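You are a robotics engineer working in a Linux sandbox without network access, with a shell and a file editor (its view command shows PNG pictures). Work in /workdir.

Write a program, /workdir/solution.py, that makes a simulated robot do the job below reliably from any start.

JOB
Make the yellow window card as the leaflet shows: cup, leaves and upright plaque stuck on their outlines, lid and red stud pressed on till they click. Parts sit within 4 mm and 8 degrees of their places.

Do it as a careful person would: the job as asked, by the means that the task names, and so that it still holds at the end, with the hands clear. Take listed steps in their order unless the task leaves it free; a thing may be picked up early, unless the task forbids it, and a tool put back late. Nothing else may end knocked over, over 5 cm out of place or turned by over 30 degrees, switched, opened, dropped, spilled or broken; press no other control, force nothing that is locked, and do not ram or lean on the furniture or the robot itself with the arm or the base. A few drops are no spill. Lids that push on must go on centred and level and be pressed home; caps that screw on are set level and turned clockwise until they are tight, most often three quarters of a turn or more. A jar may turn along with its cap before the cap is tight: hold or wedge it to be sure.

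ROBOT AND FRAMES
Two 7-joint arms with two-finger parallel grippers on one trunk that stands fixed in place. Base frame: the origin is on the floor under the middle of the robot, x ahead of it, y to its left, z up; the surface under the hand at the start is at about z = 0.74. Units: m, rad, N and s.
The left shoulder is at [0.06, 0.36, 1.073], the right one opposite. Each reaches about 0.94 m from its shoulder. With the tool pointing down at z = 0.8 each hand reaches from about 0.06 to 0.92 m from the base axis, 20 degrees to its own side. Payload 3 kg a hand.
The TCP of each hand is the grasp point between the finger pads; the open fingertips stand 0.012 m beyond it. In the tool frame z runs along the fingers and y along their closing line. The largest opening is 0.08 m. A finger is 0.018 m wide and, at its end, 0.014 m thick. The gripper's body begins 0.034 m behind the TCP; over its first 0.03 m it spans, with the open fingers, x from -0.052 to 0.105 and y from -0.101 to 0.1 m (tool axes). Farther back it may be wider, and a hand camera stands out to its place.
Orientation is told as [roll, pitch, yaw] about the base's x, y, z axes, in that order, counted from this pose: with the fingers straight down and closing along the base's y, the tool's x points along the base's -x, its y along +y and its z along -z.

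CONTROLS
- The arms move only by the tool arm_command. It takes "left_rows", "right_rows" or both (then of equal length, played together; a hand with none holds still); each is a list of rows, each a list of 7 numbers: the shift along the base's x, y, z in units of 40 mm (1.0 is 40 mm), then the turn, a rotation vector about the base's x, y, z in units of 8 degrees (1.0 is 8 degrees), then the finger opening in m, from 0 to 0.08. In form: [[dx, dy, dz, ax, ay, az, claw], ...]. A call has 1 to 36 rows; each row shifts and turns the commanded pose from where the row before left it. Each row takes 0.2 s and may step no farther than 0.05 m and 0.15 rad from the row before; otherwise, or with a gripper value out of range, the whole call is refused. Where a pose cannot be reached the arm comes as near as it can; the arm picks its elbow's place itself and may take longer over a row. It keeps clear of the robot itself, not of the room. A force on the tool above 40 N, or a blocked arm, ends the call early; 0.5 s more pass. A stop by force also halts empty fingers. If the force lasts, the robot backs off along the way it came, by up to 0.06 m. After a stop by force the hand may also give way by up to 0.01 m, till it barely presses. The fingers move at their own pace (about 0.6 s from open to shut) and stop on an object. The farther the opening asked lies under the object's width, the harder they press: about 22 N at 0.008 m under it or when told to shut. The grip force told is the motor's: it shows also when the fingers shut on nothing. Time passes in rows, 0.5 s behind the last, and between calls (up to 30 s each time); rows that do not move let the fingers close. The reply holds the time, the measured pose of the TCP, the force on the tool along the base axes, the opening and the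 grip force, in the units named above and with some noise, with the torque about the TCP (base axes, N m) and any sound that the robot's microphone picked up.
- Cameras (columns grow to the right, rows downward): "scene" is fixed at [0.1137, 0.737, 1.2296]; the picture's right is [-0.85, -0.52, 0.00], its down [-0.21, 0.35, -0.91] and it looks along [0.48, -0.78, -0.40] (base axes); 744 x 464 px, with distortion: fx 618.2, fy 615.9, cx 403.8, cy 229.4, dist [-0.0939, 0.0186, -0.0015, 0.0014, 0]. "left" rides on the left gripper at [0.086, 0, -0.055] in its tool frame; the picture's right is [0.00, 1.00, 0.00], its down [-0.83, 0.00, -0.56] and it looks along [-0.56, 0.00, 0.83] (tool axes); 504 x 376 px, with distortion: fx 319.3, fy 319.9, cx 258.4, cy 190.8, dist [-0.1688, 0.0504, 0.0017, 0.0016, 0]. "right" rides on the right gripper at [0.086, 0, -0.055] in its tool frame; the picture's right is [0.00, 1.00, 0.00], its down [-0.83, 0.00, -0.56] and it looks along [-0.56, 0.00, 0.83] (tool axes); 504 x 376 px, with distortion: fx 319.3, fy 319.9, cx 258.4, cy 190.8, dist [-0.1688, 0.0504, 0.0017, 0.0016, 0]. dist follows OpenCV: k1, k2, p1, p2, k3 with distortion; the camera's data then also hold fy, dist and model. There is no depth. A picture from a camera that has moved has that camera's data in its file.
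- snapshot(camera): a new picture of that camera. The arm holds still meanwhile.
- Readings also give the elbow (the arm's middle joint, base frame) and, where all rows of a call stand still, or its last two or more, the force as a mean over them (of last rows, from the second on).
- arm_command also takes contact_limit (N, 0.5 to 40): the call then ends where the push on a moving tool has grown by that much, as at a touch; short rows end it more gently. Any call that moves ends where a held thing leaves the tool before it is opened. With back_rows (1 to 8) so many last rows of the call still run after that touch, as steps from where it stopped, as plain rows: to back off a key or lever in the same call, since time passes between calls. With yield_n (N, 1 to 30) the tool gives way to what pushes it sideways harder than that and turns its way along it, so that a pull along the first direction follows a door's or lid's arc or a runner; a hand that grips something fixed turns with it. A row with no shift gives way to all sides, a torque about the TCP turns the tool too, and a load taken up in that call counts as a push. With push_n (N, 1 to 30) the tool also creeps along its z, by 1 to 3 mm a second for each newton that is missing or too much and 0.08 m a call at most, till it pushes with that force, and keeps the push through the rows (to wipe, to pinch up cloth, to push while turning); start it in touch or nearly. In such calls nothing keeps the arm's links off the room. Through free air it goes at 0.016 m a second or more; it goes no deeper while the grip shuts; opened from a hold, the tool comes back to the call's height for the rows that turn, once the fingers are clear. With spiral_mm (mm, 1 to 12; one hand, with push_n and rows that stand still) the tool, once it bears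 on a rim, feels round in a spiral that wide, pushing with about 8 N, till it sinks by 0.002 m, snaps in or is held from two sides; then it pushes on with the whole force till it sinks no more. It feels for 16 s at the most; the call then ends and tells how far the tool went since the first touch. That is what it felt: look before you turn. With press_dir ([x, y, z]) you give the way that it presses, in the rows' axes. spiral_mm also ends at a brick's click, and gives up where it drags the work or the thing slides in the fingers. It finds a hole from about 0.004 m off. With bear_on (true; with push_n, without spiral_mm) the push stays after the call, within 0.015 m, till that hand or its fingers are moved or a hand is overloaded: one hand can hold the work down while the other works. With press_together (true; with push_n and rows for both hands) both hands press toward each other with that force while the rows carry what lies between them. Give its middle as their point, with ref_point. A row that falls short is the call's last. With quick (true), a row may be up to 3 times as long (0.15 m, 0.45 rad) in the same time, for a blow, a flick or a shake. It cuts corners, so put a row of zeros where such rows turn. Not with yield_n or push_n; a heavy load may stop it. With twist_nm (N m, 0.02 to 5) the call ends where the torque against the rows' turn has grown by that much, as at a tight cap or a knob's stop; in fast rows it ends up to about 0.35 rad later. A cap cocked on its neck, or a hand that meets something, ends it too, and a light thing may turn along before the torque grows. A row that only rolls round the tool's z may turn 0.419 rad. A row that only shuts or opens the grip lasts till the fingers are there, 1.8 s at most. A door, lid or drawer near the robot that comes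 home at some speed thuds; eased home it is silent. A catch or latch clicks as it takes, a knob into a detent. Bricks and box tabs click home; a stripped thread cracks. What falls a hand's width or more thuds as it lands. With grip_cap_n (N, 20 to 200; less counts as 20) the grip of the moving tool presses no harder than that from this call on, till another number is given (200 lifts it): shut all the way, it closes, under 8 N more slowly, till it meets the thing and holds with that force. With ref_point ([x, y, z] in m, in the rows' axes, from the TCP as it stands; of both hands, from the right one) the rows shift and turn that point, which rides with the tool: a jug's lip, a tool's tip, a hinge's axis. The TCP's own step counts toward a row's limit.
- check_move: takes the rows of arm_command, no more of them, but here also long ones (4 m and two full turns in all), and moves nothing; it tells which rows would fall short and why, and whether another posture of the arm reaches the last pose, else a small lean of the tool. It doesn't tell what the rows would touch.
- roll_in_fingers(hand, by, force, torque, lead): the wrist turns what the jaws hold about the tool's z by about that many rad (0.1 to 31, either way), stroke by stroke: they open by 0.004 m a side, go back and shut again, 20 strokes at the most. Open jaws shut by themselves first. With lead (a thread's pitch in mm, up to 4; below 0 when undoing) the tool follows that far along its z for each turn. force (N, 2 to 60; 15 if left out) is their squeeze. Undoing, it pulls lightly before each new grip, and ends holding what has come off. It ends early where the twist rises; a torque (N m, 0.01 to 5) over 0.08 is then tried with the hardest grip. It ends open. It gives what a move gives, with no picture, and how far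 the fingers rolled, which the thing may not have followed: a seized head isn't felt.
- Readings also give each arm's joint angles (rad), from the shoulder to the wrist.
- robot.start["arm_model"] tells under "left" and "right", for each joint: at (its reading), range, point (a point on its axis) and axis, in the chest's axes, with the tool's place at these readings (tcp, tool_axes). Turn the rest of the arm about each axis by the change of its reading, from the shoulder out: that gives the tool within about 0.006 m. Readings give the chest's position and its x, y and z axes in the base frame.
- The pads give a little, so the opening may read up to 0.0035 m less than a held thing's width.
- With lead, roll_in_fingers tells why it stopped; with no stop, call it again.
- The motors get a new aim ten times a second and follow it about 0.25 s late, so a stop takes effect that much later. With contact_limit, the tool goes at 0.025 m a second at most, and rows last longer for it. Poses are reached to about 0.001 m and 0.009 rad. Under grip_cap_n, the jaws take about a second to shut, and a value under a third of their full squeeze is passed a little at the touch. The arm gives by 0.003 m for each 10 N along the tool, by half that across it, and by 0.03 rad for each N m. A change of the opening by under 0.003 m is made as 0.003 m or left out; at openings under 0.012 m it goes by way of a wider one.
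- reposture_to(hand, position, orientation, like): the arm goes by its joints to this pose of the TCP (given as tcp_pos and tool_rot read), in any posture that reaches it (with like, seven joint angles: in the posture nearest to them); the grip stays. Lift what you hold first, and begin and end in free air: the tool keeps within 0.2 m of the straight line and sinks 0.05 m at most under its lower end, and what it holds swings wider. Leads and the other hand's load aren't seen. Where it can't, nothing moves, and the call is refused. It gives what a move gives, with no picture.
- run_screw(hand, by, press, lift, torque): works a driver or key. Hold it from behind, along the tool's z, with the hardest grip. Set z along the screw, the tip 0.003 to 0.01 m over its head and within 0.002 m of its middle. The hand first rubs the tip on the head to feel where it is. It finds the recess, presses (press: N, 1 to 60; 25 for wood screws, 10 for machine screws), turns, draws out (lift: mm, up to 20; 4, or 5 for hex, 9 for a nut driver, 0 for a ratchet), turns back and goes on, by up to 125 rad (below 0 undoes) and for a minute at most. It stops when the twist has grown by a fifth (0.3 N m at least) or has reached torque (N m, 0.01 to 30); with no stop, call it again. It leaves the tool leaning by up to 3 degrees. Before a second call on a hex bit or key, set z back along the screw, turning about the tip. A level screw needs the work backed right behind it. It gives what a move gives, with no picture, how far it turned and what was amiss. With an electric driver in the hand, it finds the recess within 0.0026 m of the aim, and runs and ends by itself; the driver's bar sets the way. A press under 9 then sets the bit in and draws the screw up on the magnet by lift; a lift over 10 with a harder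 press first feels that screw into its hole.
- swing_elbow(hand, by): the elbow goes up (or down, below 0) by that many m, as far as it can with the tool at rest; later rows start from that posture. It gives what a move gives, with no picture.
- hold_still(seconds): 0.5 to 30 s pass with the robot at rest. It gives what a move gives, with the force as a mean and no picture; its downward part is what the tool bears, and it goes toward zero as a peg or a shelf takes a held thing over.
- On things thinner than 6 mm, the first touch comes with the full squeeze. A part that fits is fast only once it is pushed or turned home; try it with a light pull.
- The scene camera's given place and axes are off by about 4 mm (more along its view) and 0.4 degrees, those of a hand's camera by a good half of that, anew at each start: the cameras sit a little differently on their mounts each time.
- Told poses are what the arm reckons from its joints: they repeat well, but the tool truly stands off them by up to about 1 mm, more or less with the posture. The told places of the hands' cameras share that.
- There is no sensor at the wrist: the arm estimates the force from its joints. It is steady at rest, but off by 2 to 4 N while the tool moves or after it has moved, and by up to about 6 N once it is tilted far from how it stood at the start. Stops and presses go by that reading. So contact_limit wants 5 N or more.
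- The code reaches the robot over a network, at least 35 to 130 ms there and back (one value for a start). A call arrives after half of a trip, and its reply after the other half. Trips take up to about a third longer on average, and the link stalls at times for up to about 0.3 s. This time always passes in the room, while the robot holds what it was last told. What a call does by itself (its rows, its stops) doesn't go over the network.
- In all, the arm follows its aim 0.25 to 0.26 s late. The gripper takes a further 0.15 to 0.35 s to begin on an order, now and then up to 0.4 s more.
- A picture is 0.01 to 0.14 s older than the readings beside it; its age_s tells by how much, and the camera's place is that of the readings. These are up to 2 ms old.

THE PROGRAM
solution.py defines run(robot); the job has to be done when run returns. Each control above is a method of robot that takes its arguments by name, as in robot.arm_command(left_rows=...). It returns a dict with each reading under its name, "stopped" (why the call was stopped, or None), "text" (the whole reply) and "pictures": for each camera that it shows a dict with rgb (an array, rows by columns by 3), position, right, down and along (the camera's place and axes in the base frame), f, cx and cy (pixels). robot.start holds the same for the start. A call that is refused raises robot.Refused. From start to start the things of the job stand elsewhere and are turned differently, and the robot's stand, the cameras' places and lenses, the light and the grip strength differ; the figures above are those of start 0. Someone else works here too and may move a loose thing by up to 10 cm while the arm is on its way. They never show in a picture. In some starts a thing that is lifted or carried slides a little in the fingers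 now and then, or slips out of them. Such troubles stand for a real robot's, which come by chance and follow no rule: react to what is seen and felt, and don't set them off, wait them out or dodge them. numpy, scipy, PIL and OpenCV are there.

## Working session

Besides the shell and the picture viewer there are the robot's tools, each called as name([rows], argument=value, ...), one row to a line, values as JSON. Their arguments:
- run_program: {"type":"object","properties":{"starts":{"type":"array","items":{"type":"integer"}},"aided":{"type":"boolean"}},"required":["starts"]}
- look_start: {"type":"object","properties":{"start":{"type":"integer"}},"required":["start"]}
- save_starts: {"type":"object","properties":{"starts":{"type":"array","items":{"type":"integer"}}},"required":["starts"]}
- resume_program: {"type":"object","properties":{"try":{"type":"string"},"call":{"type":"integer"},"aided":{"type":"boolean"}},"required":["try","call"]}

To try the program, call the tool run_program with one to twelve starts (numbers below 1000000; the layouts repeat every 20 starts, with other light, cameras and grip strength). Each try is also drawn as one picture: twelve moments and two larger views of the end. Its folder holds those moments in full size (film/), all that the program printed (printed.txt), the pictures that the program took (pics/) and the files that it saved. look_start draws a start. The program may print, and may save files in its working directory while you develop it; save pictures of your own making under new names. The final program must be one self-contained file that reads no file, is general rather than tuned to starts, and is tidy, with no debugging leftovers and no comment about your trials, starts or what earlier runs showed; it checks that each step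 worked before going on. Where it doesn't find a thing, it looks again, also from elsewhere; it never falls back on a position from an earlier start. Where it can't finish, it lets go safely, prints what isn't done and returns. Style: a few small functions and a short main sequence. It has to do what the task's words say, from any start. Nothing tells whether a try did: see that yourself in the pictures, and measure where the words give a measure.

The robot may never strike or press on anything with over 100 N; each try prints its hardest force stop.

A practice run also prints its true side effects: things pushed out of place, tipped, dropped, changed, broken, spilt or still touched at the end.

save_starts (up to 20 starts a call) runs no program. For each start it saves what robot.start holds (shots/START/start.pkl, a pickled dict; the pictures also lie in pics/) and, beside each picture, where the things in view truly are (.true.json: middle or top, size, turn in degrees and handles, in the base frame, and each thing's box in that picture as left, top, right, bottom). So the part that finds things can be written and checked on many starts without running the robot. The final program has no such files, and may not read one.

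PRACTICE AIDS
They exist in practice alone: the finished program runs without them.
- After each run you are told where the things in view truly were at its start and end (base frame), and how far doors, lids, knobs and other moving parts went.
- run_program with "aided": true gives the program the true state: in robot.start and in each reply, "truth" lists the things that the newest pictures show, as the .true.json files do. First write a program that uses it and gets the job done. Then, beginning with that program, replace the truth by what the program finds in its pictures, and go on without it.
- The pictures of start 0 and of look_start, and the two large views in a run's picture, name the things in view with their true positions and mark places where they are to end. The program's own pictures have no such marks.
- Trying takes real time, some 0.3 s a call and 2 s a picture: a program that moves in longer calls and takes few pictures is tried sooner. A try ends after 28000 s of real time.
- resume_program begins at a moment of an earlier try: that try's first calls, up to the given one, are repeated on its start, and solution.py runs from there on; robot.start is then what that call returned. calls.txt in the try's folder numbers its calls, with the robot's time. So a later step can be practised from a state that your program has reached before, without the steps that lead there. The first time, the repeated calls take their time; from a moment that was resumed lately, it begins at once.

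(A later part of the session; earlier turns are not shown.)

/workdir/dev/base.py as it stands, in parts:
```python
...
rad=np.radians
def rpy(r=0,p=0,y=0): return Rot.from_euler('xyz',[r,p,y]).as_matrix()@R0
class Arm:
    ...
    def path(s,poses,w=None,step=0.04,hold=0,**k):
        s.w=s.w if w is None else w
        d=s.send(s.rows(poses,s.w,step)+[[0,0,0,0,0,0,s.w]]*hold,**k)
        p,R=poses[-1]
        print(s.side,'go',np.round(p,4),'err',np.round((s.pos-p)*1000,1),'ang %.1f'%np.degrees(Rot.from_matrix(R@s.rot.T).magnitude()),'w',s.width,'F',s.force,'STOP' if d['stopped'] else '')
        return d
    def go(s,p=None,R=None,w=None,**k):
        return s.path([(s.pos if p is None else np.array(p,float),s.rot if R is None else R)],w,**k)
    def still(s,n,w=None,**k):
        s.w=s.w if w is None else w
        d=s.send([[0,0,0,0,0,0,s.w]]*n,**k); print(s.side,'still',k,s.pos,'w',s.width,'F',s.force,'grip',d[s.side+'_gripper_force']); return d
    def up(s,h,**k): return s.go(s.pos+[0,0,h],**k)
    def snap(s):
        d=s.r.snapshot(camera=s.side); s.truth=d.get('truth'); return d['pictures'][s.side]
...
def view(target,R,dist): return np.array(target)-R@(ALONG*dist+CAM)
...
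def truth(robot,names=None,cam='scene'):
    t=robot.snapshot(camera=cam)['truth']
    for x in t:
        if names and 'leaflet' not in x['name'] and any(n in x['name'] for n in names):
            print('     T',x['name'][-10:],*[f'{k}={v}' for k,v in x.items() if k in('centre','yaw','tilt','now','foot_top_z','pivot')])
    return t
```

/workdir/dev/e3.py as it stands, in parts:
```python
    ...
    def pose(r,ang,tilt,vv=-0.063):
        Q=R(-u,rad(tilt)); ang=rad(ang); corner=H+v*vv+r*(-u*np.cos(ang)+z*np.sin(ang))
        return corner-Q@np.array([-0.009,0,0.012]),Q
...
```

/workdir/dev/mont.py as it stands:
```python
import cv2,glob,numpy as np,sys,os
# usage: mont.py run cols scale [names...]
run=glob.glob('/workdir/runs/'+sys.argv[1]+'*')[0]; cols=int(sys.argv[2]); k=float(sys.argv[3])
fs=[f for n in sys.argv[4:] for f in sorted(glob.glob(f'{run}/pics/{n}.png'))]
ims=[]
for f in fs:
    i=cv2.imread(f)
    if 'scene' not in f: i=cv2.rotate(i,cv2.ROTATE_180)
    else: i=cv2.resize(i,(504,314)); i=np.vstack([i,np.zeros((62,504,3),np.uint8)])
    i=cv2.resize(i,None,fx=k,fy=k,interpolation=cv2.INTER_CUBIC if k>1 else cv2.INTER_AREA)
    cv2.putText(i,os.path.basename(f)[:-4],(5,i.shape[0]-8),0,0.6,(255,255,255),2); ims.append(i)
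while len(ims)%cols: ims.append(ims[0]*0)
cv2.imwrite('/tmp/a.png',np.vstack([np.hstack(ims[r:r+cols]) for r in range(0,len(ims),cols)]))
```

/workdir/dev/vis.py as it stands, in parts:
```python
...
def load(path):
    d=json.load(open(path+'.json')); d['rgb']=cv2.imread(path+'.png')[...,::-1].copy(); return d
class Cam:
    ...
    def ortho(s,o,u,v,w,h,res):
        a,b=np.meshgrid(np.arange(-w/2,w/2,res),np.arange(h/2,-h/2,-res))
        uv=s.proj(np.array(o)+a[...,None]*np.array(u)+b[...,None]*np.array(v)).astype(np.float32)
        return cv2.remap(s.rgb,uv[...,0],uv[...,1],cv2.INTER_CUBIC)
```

View /tmp/a.png

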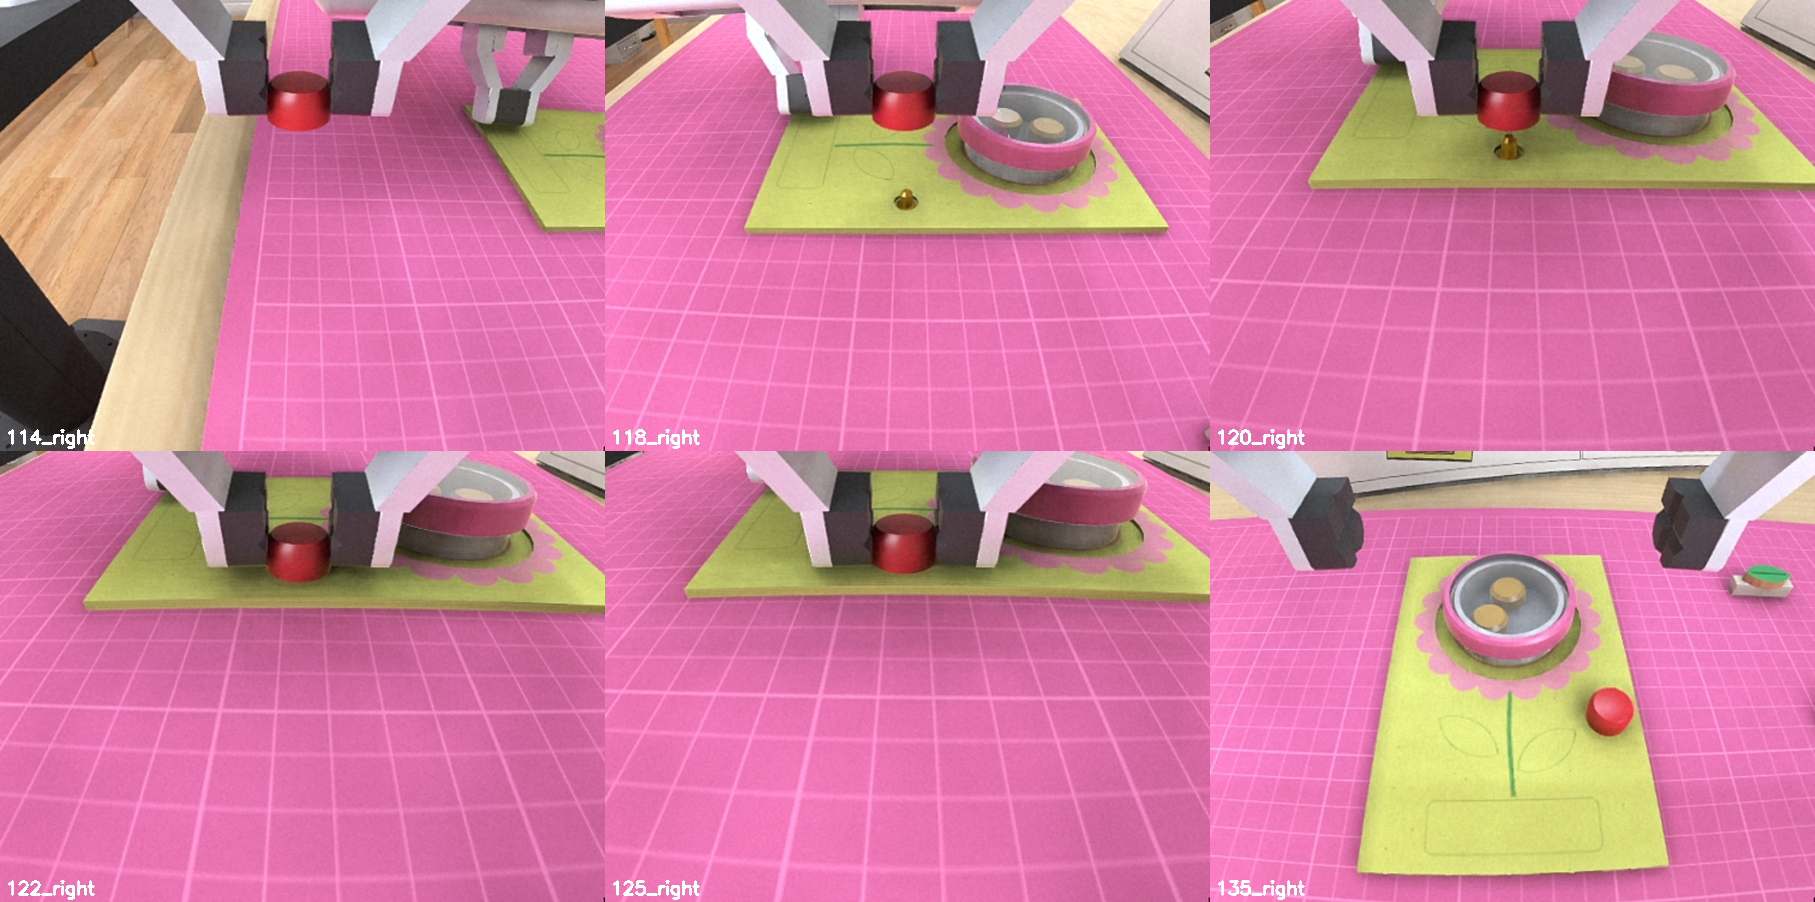

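```bash
cd /workdir
python3 - <<'E'
import sys; sys.path.insert(0,'dev')
from vis import *
c=Cam(load('runs/013_start0/pics/135_right'))
a=np.radians(-89); u=np.array([np.cos(a),np.sin(a),0]); v=np.array([-np.sin(a),np.cos(a),0])
im=c.ortho([0.624,-0.101,0.7526],u,v,0.12,0.17,0.0002)
for x in range(0,600,50): im[::5,x]=0
for y in range(25,850,50): im[y,::5]=0
cv2.imwrite('/tmp/a.png',im[...,::-1])
E
```

```text
(no output)
```

View /tmp/a.png

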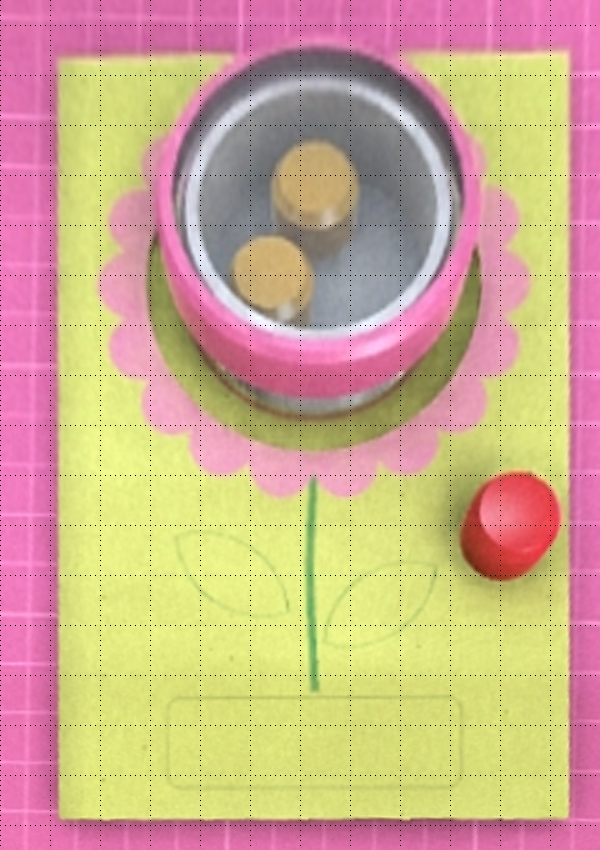

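```bash
cd /workdir
tail -3 runs/013_start0/calls.txt; cat > dev/e6.py <<'E'
def run(robot):
    L=Arm(robot,'left'); Rr=Arm(robot,'right')
    T=lambda:truth(robot,['window card','leaf','plaque'])
    t=T()
    card=[x for x in t if x['name']=='yellow window card'][0]
    a=rad(card['yaw']); u=np.array([np.cos(a),np.sin(a),0]); v=np.array([-np.sin(a),np.cos(a),0]); z=np.array([0,0,1.])
    C=np.array([*card['centre'][:2],0.7526]); da=a+np.pi/2
    for k,(src,y0,(pu,pv),turn,w0,w1) in enumerate([([0.68,-0.235],90,(-0.016,-0.027),-35,0.03,0.02),([0.68,-0.305],90,(0.013,-0.032),35,0.03,0.02),([0.6,-0.27],0,(0,-0.06),0,0.072,0.064)]):
        Q=rpy(0,0,rad(y0))
        Rr.go([*src,0.82],Q,w=w0); Rr.go([*src,0.785],Q); Rr.go([*src,0.7712],Q,step=0.005,hold=2); Rr.still(2,w=0,grip_cap_n=20); Rr.up(0.035,step=0.005); Rr.snap()
        Q=rpy(0,0,rad(y0+turn)+da); p=C+u*pu+v*pv+z*0.0132
        Rr.go(p+z*0.035,Q); Rr.go(p+z*0.008,Q,step=0.01); Rr.snap(); Rr.go(p-z*0.005,Q,step=0.002,contact_limit=[6,10,15][k]); print('  dz',Rr.pos-p)
        Rr.still(2,w=w1); Rr.up(0.04,step=0.01); T()
    Rr.go(view(C,rpy(),0.16),rpy(),w=0.08); Rr.snap()
    p=C+v*0.03; Q=rpy(0,0,da)
    Rr.go([p[0],p[1],0.8],Q,w=0.075); Rr.go([p[0],p[1],0.773],Q,step=0.01); Rr.still(2,w=0); Rr.up(0.15,step=0.01); T()
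    Rr.go(Rr.pos,rpy(rad(70),0,da),hold=5); T(); Rr.snap()
    Rr.go(Rr.pos,rpy(0,0,rad(100))); Rr.go([0.55,0.0,0.79]); Rr.up(-0.03,step=0.003,contact_limit=5); Rr.still(2,w=0.075); Rr.up(0.1); T()
E
cat dev/base.py dev/e6.py > solution.py
```

```text
111 146.1 s arm_command
112 146.9 s arm_command
113 147.0 s snapshot
```

```bash
cd /workdir; ls; ls dev runs; cat dev/base.py; cat dev/e6.py
```

```text
dev
pics
runs
shots
solution.py
start0
dev:
base.py
e1.py
e2.py
e3.py
e4.py
e5.py
e6.py
mont.py
vis.py

runs:
002_start1
003_start0
004_start0
005_start0
006_start0
007_start0
008_start0
009_start0
010_start0
011_start0
012_start0
013_start0
import numpy as np, cv2, pickle
from scipy.spatial.transform import Rotation as Rot
np.set_printoptions(precision=4,suppress=True,linewidth=200)
R0=np.diag([-1.,1.,-1.])
rad=np.radians
def rpy(r=0,p=0,y=0): return Rot.from_euler('xyz',[r,p,y]).as_matrix()@R0
class Arm:
    def __init__(s,robot,side):
        s.r=robot; s.side=side; s.upd(robot.start); s.w=s.width if robot.start[side+'_gripper_force']<5 else 0.0
    def upd(s,d):
        s.d=d; s.pos=np.array(d[s.side+'_tcp_pos']); s.rot=rpy(*d[s.side+'_tool_rot']); s.width=d[s.side+'_width']; s.force=np.array(d[s.side+'_wrist_force'])
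    def rows(s,poses,w,step=0.04,astep=0.13):
        out=[]; p0,Q=s.pos,s.rot
        for p,R in poses:
            dp=np.array(p)-p0; rv=Rot.from_matrix(R@Q.T).as_rotvec()
            n=max(1,int(np.ceil(max(np.linalg.norm(dp)/step,np.linalg.norm(rv)/astep))))
            out+=[[*(dp/n/0.04),*(rv/n/np.radians(8)),w] for _ in range(n)]; p0,Q=np.array(p),R
        return out
    def send(s,rows,**k):
        for i in range(0,len(rows),36):
            d=s.r.arm_command(**{s.side+'_rows':[[float(x) for x in r] for r in rows[i:i+36]]},**k)
            s.upd(d); extra(d)
            if d['stopped']: break
        return d
    def path(s,poses,w=None,step=0.04,hold=0,**k):
        s.w=s.w if w is None else w
        d=s.send(s.rows(poses,s.w,step)+[[0,0,0,0,0,0,s.w]]*hold,**k)
        p,R=poses[-1]
        print(s.side,'go',np.round(p,4),'err',np.round((s.pos-p)*1000,1),'ang %.1f'%np.degrees(Rot.from_matrix(R@s.rot.T).magnitude()),'w',s.width,'F',s.force,'STOP' if d['stopped'] else '')
        return d
    def go(s,p=None,R=None,w=None,**k):
        return s.path([(s.pos if p is None else np.array(p,float),s.rot if R is None else R)],w,**k)
    def still(s,n,w=None,**k):
        s.w=s.w if w is None else w
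        d=s.send([[0,0,0,0,0,0,s.w]]*n,**k); print(s.side,'still',k,s.pos,'w',s.width,'F',s.force,'grip',d[s.side+'_gripper_force']); return d
    def up(s,h,**k): return s.go(s.pos+[0,0,h],**k)
    def snap(s):
        d=s.r.snapshot(camera=s.side); s.truth=d.get('truth'); return d['pictures'][s.side]
CAM=np.array([0.086,0,-0.055]); ALONG=np.array([-0.5615,0,0.8275])
def view(target,R,dist): return np.array(target)-R@(ALONG*dist+CAM)
def extra(d):
    keep=[l for l in d['text'].split('\n') if not any(l.startswith(k) for k in ('t:','left_','right_','chest','left joints','right joints','stops so far','stopped in row'))]
    if keep: print('   >>',' | '.join(keep))
def truth(robot,names=None,cam='scene'):
    t=robot.snapshot(camera=cam)['truth']
    for x in t:
        if names and 'leaflet' not in x['name'] and any(n in x['name'] for n in names):
            print('     T',x['name'][-10:],*[f'{k}={v}' for k,v in x.items() if k in('centre','yaw','tilt','now','foot_top_z','pivot')])
    return t
def run(robot):
    L=Arm(robot,'left'); Rr=Arm(robot,'right')
    T=lambda:truth(robot,['window card','leaf','plaque'])
    t=T()
    card=[x for x in t if x['name']=='yellow window card'][0]
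    a=rad(card['yaw']); u=np.array([np.cos(a),np.sin(a),0]); v=np.array([-np.sin(a),np.cos(a),0]); z=np.array([0,0,1.])
    C=np.array([*card['centre'][:2],0.7526]); da=a+np.pi/2
    for k,(src,y0,(pu,pv),turn,w0,w1) in enumerate([([0.68,-0.235],90,(-0.016,-0.027),-35,0.03,0.02),([0.68,-0.305],90,(0.013,-0.032),35,0.03,0.02),([0.6,-0.27],0,(0,-0.06),0,0.072,0.064)]):
        Q=rpy(0,0,rad(y0))
        Rr.go([*src,0.82],Q,w=w0); Rr.go([*src,0.785],Q); Rr.go([*src,0.7712],Q,step=0.005,hold=2); Rr.still(2,w=0,grip_cap_n=20); Rr.up(0.035,step=0.005); Rr.snap()
        Q=rpy(0,0,rad(y0+turn)+da); p=C+u*pu+v*pv+z*0.0132
        Rr.go(p+z*0.035,Q); Rr.go(p+z*0.008,Q,step=0.01); Rr.snap(); Rr.go(p-z*0.005,Q,step=0.002,contact_limit=[6,10,15][k]); print('  dz',Rr.pos-p)
        Rr.still(2,w=w1); Rr.up(0.04,step=0.01); T()
    Rr.go(view(C,rpy(),0.16),rpy(),w=0.08); Rr.snap()
    p=C+v*0.03; Q=rpy(0,0,da)
    Rr.go([p[0],p[1],0.8],Q,w=0.075); Rr.go([p[0],p[1],0.773],Q,step=0.01); Rr.still(2,w=0); Rr.up(0.15,step=0.01); T()
    Rr.go(Rr.pos,rpy(rad(70),0,da),hold=5); T(); Rr.snap()
    Rr.go(Rr.pos,rpy(0,0,rad(100))); Rr.go([0.55,0.0,0.79]); Rr.up(-0.03,step=0.003,contact_limit=5); Rr.still(2,w=0.075); Rr.up(0.1); T()
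```

```bash
cd /workdir; cat dev/e2.py; cat dev/e3.py; cat dev/e5.py; cat dev/vis.py; cat dev/mont.py
```

```text
def pick(A,p,w0,w1,yaw=0,z=0.765):
    R=rpy(0,0,yaw)
    A.go([p[0],p[1],0.82],R,w0)
    A.go([p[0],p[1],z],R,step=0.015,hold=1)
    A.still(2,w=w1,grip_cap_n=20)
    A.up(0.05,step=0.015)
def run(robot):
    L=Arm(robot,'left'); Rr=Arm(robot,'right'); R=rpy()
    Rr.go([0.45,-0.42,1.0])
    ring=[0.65,-0.085]
    pick(L,[0.584,0.134],0.07,0.0)
    L.go([*ring,0.82],R); L.go([*ring,0.775],R,step=0.015)
    L.go([*ring,0.76],R,step=0.003,contact_limit=6)
    L.still(8,push_n=12)
    L.still(2,w=0.07); L.up(0.05)
    truth(robot,['cup','card'])
    for k,b in enumerate([[0.506,-0.082],[0.529,0.123],[0.472,0.286]]):
        pick(L,b,0.035,0.0,z=0.766)
        a=k*2*np.pi/3; q=np.array(ring)+0.011*np.array([np.cos(a),np.sin(a)])
        L.go([*q,0.82],R); L.go([*q,0.7808],R,step=0.015,hold=1); L.still(2,w=0.025); L.up(0.05)
    L.snap()
    truth(robot,['cup','card','bead'])
    pick(L,[0.67,0.319],0.075,0.0,z=0.7635)
    L.go([*ring,0.82],R); L.go([*ring,0.787],R,step=0.015)
    L.go([*ring,0.76],R,step=0.003,contact_limit=6); L.snap()
    truth(robot,['cup','lid'])
    d=L.still(12,push_n=25); print(d.keys())
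    truth(robot,['cup','lid'])
    L.still(2,w=0.075); L.up(0.07); L.snap()
    truth(robot,['cup','lid','card','bead'])
def run(robot):
    L=Arm(robot,'left'); Rr=Arm(robot,'right')
    T=lambda:truth(robot,['window card'])
    t=T()
    card=[x for x in t if x['name']=='yellow window card'][0]
    a=rad(card['yaw']); u=np.array([np.cos(a),np.sin(a),0]); v=np.array([-np.sin(a),np.cos(a),0]); z=np.array([0,0,1.])
    C=np.array([*card['centre'][:2],0.7513]); H=C-0.05*u
    def R(out,tilt): 
        zz=-out*np.sin(tilt)-z*np.cos(tilt); xx=out*np.cos(tilt)-z*np.sin(tilt)
        return np.c_[xx,np.cross(zz,xx),zz]
    def pose(r,ang,tilt,vv=-0.063):
        Q=R(-u,rad(tilt)); ang=rad(ang); corner=H+v*vv+r*(-u*np.cos(ang)+z*np.sin(ang))
        return corner-Q@np.array([-0.009,0,0.012]),Q
    L.up(0.03,w=0.0)
    p,Q=pose(0.112,4.5,18)
    L.go(p+[0,0,0.08],Q); L.go(p+[0,0,0.02],Q); L.go(p,Q,step=0.01,contact_limit=6)
    Q=R(u,rad(17)); s=np.sign(Q[:,1]@v); Q=Rot.from_rotvec(np.cross(z,v)*rad(3)).as_matrix()@Q
    p=C+u*0.042-v*0.054-Q@np.array([0.009,s*0.054,0.012])
    Rr.go(p+[0,0,0.1],Q,w=0.08); Rr.go(p+[0,0,0.01],Q); Rr.go(p-[0,0,0.004],Q,step=0.004,contact_limit=5); print(p,Rr.pos)
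    Rr.still(5,push_n=15,bear_on=True,press_dir=[0,0,-1]); Rr.snap(); T()
    L.go(*pose(0.096,5,18),step=0.005)
    L.path([pose(*k) for k in [(0.096,9,20),(0.095,15,25),(0.094,22,30),(0.092,30,35),(0.09,45,40),(0.088,60,45),(0.088,75,45),(0.088,90,45),(0.086,100,45)]],step=0.012); T()
    for k in [(0.078,110,45),(0.064,120,40),(0.052,130,34),(0.042,140,27)]:
        L.go(*pose(*k),step=0.005,hold=3,contact_limit=12); T()
    L.snap()
    Rr.go(Rr.pos+u*0.005+z*0.015,step=0.004); T()
    Rr.go(Rr.pos+u*0.08+z*0.06); T()
    L.path([pose(*k) for k in [(0.042,150,22)]],step=0.003,hold=3);  print(L.d.get('left_mean force')); T()
    L.path([pose(*k) for k in [(0.042,160,20)]],step=0.003,hold=3);  print(L.d.get('left_mean force')); T()
    p,Q=pose(0.042,180,20)
    L.go(p+z*0.009,Q,step=0.003,hold=3);  print(L.d.get('left_mean force'));  T()
    L.go(p+z*0.006,Q,step=0.002,hold=3);  print(L.d.get('left_mean force')); L.snap(); T()
    L.go(p+z*0.004,Q,step=0.002,hold=3);  print(L.d.get('left_mean force')); T()
    L.up(0.03,step=0.004); T()
def run(robot):
    L=Arm(robot,'left'); Rr=Arm(robot,'right')
    T=lambda:truth(robot,['window card','stud'])
    t=T()
    card=[x for x in t if x['name']=='yellow window card'][0]
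    a=rad(card['yaw']); u=np.array([np.cos(a),np.sin(a),0]); v=np.array([-np.sin(a),np.cos(a),0]); z=np.array([0,0,1.])
    C=np.array([*card['centre'][:2],0.7526])
    def R(out,tilt): 
        zz=-out*np.sin(tilt)-z*np.cos(tilt); xx=out*np.cos(tilt)-z*np.sin(tilt)
        return np.c_[xx,np.cross(zz,xx),zz]
    Q=R(u,rad(12)); s=np.array([0.453,-0.159,0.756]); off=Q@[0,0,0.009]+[0,0,-0.001]
    Rr.go(s-off+[0,0,0.07]+u*0.05,Q,w=0.035); Rr.go(s-off+[0,0,0.03],Q); Rr.go(s-off,Q,step=0.008,contact_limit=6); Rr.still(2,w=0,grip_cap_n=30); Rr.up(0.05); Rr.snap(); T()
    post=C+u*0.038-v*0.020+z*0.006
    Rr.go(post-off+z*0.06+u*0.06,Q); Rr.go(post-off+z*0.04+u*0.01,Q); Rr.snap(); Rr.go(post-off+z*0.012,Q,step=0.01); Rr.snap(); print(L.d['left_wrist_force'],Rr.d['left_wrist_force'])
    Rr.go(post-off-z*0.004,Q,step=0.002,contact_limit=6); Rr.snap(); T()
    Rr.go(Rr.pos-z*0.015,Q,step=0.002,contact_limit=25); Rr.snap(); T()
    Rr.still(2,w=0.03); Rr.go(Rr.pos+z*0.04+u*0.01); T()
    L.go(L.pos+z*0.03-u*0.01,step=0.005); L.go(L.pos+z*0.1-u*0.2); T()
    Rr.go(view(C,rpy(),0.17)+[0,0,0.03],rpy(),w=0.08); Rr.go(view(C,rpy(),0.16),rpy()); Rr.snap()
import numpy as np, cv2, json, pickle
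from scipy.spatial.transform import Rotation as Rot
R0=np.diag([-1.,1.,-1.])
def rpy(r=0,p=0,y=0): return Rot.from_euler('xyz',[r,p,y]).as_matrix()@R0
def load(path):
    d=json.load(open(path+'.json')); d['rgb']=cv2.imread(path+'.png')[...,::-1].copy(); return d
class Cam:
    def __init__(s,d):
        s.p=np.array(d['position'],float); s.R=np.array([d['right'],d['down'],d['along']],float).T
        s.K=np.array([[d['f'],0,d['cx']],[0,d['fy'],d['cy']],[0,0,1]]); s.dist=np.array(d['dist'],float); s.rgb=d['rgb']
    def proj(s,P):
        q=(np.asarray(P,float)-s.p)@s.R; x=q[...,0]/q[...,2]; y=q[...,1]/q[...,2]; r2=x*x+y*y
        k1,k2,p1,p2,k3=s.dist; g=1+k1*r2+k2*r2*r2
        return np.stack([s.K[0,0]*(x*g+2*p1*x*y+p2*(r2+2*x*x))+s.K[0,2],s.K[1,1]*(y*g+p1*(r2+2*y*y)+2*p2*x*y)+s.K[1,2]],-1)
    def ray(s,uv):
        n=cv2.undistortPoints(np.array(uv,float).reshape(-1,1,2),s.K,s.dist).reshape(-1,2)
        return np.c_[n,np.ones(len(n))]@s.R.T
    def at(s,uv,z):
        r=s.ray(uv); return s.p+r*((z-s.p[2])/r[:,2])[:,None]
    def ortho(s,o,u,v,w,h,res):
        a,b=np.meshgrid(np.arange(-w/2,w/2,res),np.arange(h/2,-h/2,-res))
        uv=s.proj(np.array(o)+a[...,None]*np.array(u)+b[...,None]*np.array(v)).astype(np.float32)
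        return cv2.remap(s.rgb,uv[...,0],uv[...,1],cv2.INTER_CUBIC)
import cv2,glob,numpy as np,sys,os
# usage: mont.py run cols scale [names...]
run=glob.glob('/workdir/runs/'+sys.argv[1]+'*')[0]; cols=int(sys.argv[2]); k=float(sys.argv[3])
fs=[f for n in sys.argv[4:] for f in sorted(glob.glob(f'{run}/pics/{n}.png'))]
ims=[]
for f in fs:
    i=cv2.imread(f)
    if 'scene' not in f: i=cv2.rotate(i,cv2.ROTATE_180)
    else: i=cv2.resize(i,(504,314)); i=np.vstack([i,np.zeros((62,504,3),np.uint8)])
    i=cv2.resize(i,None,fx=k,fy=k,interpolation=cv2.INTER_CUBIC if k>1 else cv2.INTER_AREA)
    cv2.putText(i,os.path.basename(f)[:-4],(5,i.shape[0]-8),0,0.6,(255,255,255),2); ims.append(i)
while len(ims)%cols: ims.append(ims[0]*0)
cv2.imwrite('/tmp/a.png',np.vstack([np.hstack(ims[r:r+cols]) for r in range(0,len(ims),cols)]))
```

resume_program(try="013_start0", call=113, aided=true)

```text
start 0: the program ran to its end; ended at 226 s after 56 calls; force stops 0; side effects: none; picture: runs/014_start0/film.png
truly, at the start (base frame, m): yellow window card middle [0.62, -0.085, 0.754], turned -90.0 degrees; shaker cup middle [0.584, 0.134, 0.758], turned -61.0 degrees; gold shaker bead middle [0.506, -0.082, 0.754], turned -30.0 degrees; gold shaker bead middle [0.529, 0.123, 0.754], turned -92.0 degrees; gold shaker bead middle [0.472, 0.286, 0.754], turned 14.0 degrees; stick-on leaf middle [0.68, -0.235, 0.761], turned -90.0 degrees; stick-on leaf middle [0.68, -0.305, 0.761], turned -90.0 degrees; stick-on plaque middle [0.6, -0.27, 0.761], turned -90.0 degrees; shaker lid middle [0.67, 0.319, 0.755], turned 59.0 degrees; red press stud middle [0.453, -0.159, 0.755], turned 50.0 degrees; yellow window card cover middle [0.611, 0.014, 0.76], turned to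 11.0 degrees (shut 180.0, open 0.0); pink project board middle [0.59, -0.035, 0.749], turned -90.0 degrees; window card leaflet middle [0.905, -0.137, 0.873], turned -79.0 degrees
truly, at the end (base frame, m): yellow window card middle [0.554, -0.028, 0.754], turned 10.0 degrees; shaker cup middle [0.552, 0.002, 0.759], turned 40.0 degrees; gold shaker bead middle [0.562, 0.01, 0.759], turned 78.0 degrees; gold shaker bead middle [0.562, -0.006, 0.759], turned 14.0 degrees; gold shaker bead middle [0.543, 0.293, 0.754], turned 30.0 degrees; stick-on leaf middle [0.543, -0.058, 0.756], turned -25.0 degrees; stick-on leaf middle [0.546, -0.195, 0.752], turned 121.0 degrees; stick-on plaque middle [0.565, -0.088, 0.756], turned 10.0 degrees; shaker lid middle [0.552, 0.002, 0.765], turned 158.0 degrees; red press stud middle [0.594, -0.041, 0.758], turned 149.0 degrees; yellow window card cover middle [0.556, -0.036, 0.753], turned to 179.7 degrees (shut 180.0, open 0.0); pink project board middle [0.59, -0.035, 0.749], turned -90.0 degrees; window card leaflet middle [0.905, -0.137, 0.873], turned -79.0 degrees
truly, parts that move: yellow window card cover turns from 180 (shut) to 0 (open) degrees: 11 at the start, 11 to 180.1 on the way, 179.7 at the end
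n plaque centre=[0.565, -0.101, 0.756] yaw=-89.0 tilt=0 foot_top_z=[0.753, 0.758]
     T card cover centre=[0.618, -0.1, 0.753] pivot=[0.625, -0.05, 0.751] now=179.7
right go [ 0.6202 -0.101   0.83  ] err [-0.5  0.1  0.7] ang 0.3 w 0.0799 F [-0.6  2.4  2.2] 
right go [ 0.654  -0.1005  0.8   ] err [-0.2  0.1 -0.6] ang 0.4 w 0.0749 F [-1.8  2.1  2.1] 
right go [ 0.654  -0.1005  0.773 ] err [0.8 0.4 0.9] ang 0.3 w 0.0749 F [-1.2  2.1  1.8] 
right still {} [ 0.6543 -0.0999  0.7736] w 0.0545 F [1.2 2.9 2.5] grip 22.3
right go [ 0.6543 -0.0999  0.9236] err [-0.4 -0.6  0.2] ang 0.1 w 0.0545 F [-1.7  1.4 -0.3] 
     T indow card centre=[0.625, -0.101, 0.904] yaw=-89.0 tilt=0 foot_top_z=[0.9, 0.908]
     T ck-on leaf centre=[0.597, -0.085, 0.906] yaw=-124.0 tilt=0 foot_top_z=[0.903, 0.908]
     T ck-on leaf centre=[0.593, -0.114, 0.906] yaw=-53.0 tilt=0 foot_top_z=[0.903, 0.909]
     T -on plaque centre=[0.564, -0.101, 0.906] yaw=-89.0 tilt=0 foot_top_z=[0.903, 0.909]
     T card cover centre=[0.616, -0.101, 0.903] pivot=[0.624, -0.051, 0.902] now=179.7
   >> heard: thud
right go [ 0.6539 -0.1005  0.9238] err [ 0.6  0.2 -0.4] ang 0.3 w 0.0545 F [-0.1  2.5  4.2] 
     T indow card centre=[0.625, -0.082, 0.917] yaw=-90.0 tilt=70 foot_top_z=[0.868, 0.966]
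     T ck-on leaf centre=[0.598, -0.079, 0.933] yaw=-153.0 tilt=70 foot_top_z=[0.919, 0.948]
     T ck-on leaf centre=[0.546, -0.195, 0.752] yaw=121.0 tilt=0 foot_top_z=[0.75, 0.755]
     T -on plaque centre=[0.564, -0.085, 0.918] yaw=-90.0 tilt=70 foot_top_z=[0.891, 0.946]
     T card cover centre=[0.617, -0.081, 0.917] pivot=[0.625, -0.063, 0.963] now=179.7
right go [ 0.6545 -0.1003  0.9234] err [ 0.3 -0.1  0.8] ang 0.2 w 0.0545 F [-0.4  0.5  0.1] 
right go [0.55 0.   0.79] err [-0.6  0.3 -0.2] ang 0.1 w 0.0545 F [0.6 0.3 2.8] 
right go [0.5494 0.0003 0.7598] err [ 0.1  0.6 14.1] ang 0.2 w 0.0545 F [0.4 1.  2.7] STOP
right still {} [0.5495 0.0009 0.7738] w 0.0756 F [0.1 1.  1.8] grip 0.1
right go [0.5495 0.0009 0.8738] err [-0.4 -1.4 -1.7] ang 0.1 w 0.0756 F [-0.2  1.4  1.6] 
     T indow card centre=[0.554, -0.028, 0.754] yaw=10.0 tilt=0 foot_top_z=[0.75, 0.758]
     T ck-on leaf centre=[0.543, -0.058, 0.756] yaw=-25.0 tilt=0 foot_top_z=[0.753, 0.758]
     T ck-on leaf centre=[0.546, -0.195, 0.752] yaw=121.0 tilt=0 foot_top_z=[0.75, 0.755]
     T -on plaque centre=[0.565, -0.088, 0.756] yaw=10.0 tilt=0 foot_top_z=[0.753, 0.758]
     T card cover centre=[0.556, -0.036, 0.753] pivot=[0.505, -0.036, 0.751] now=179.7
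```

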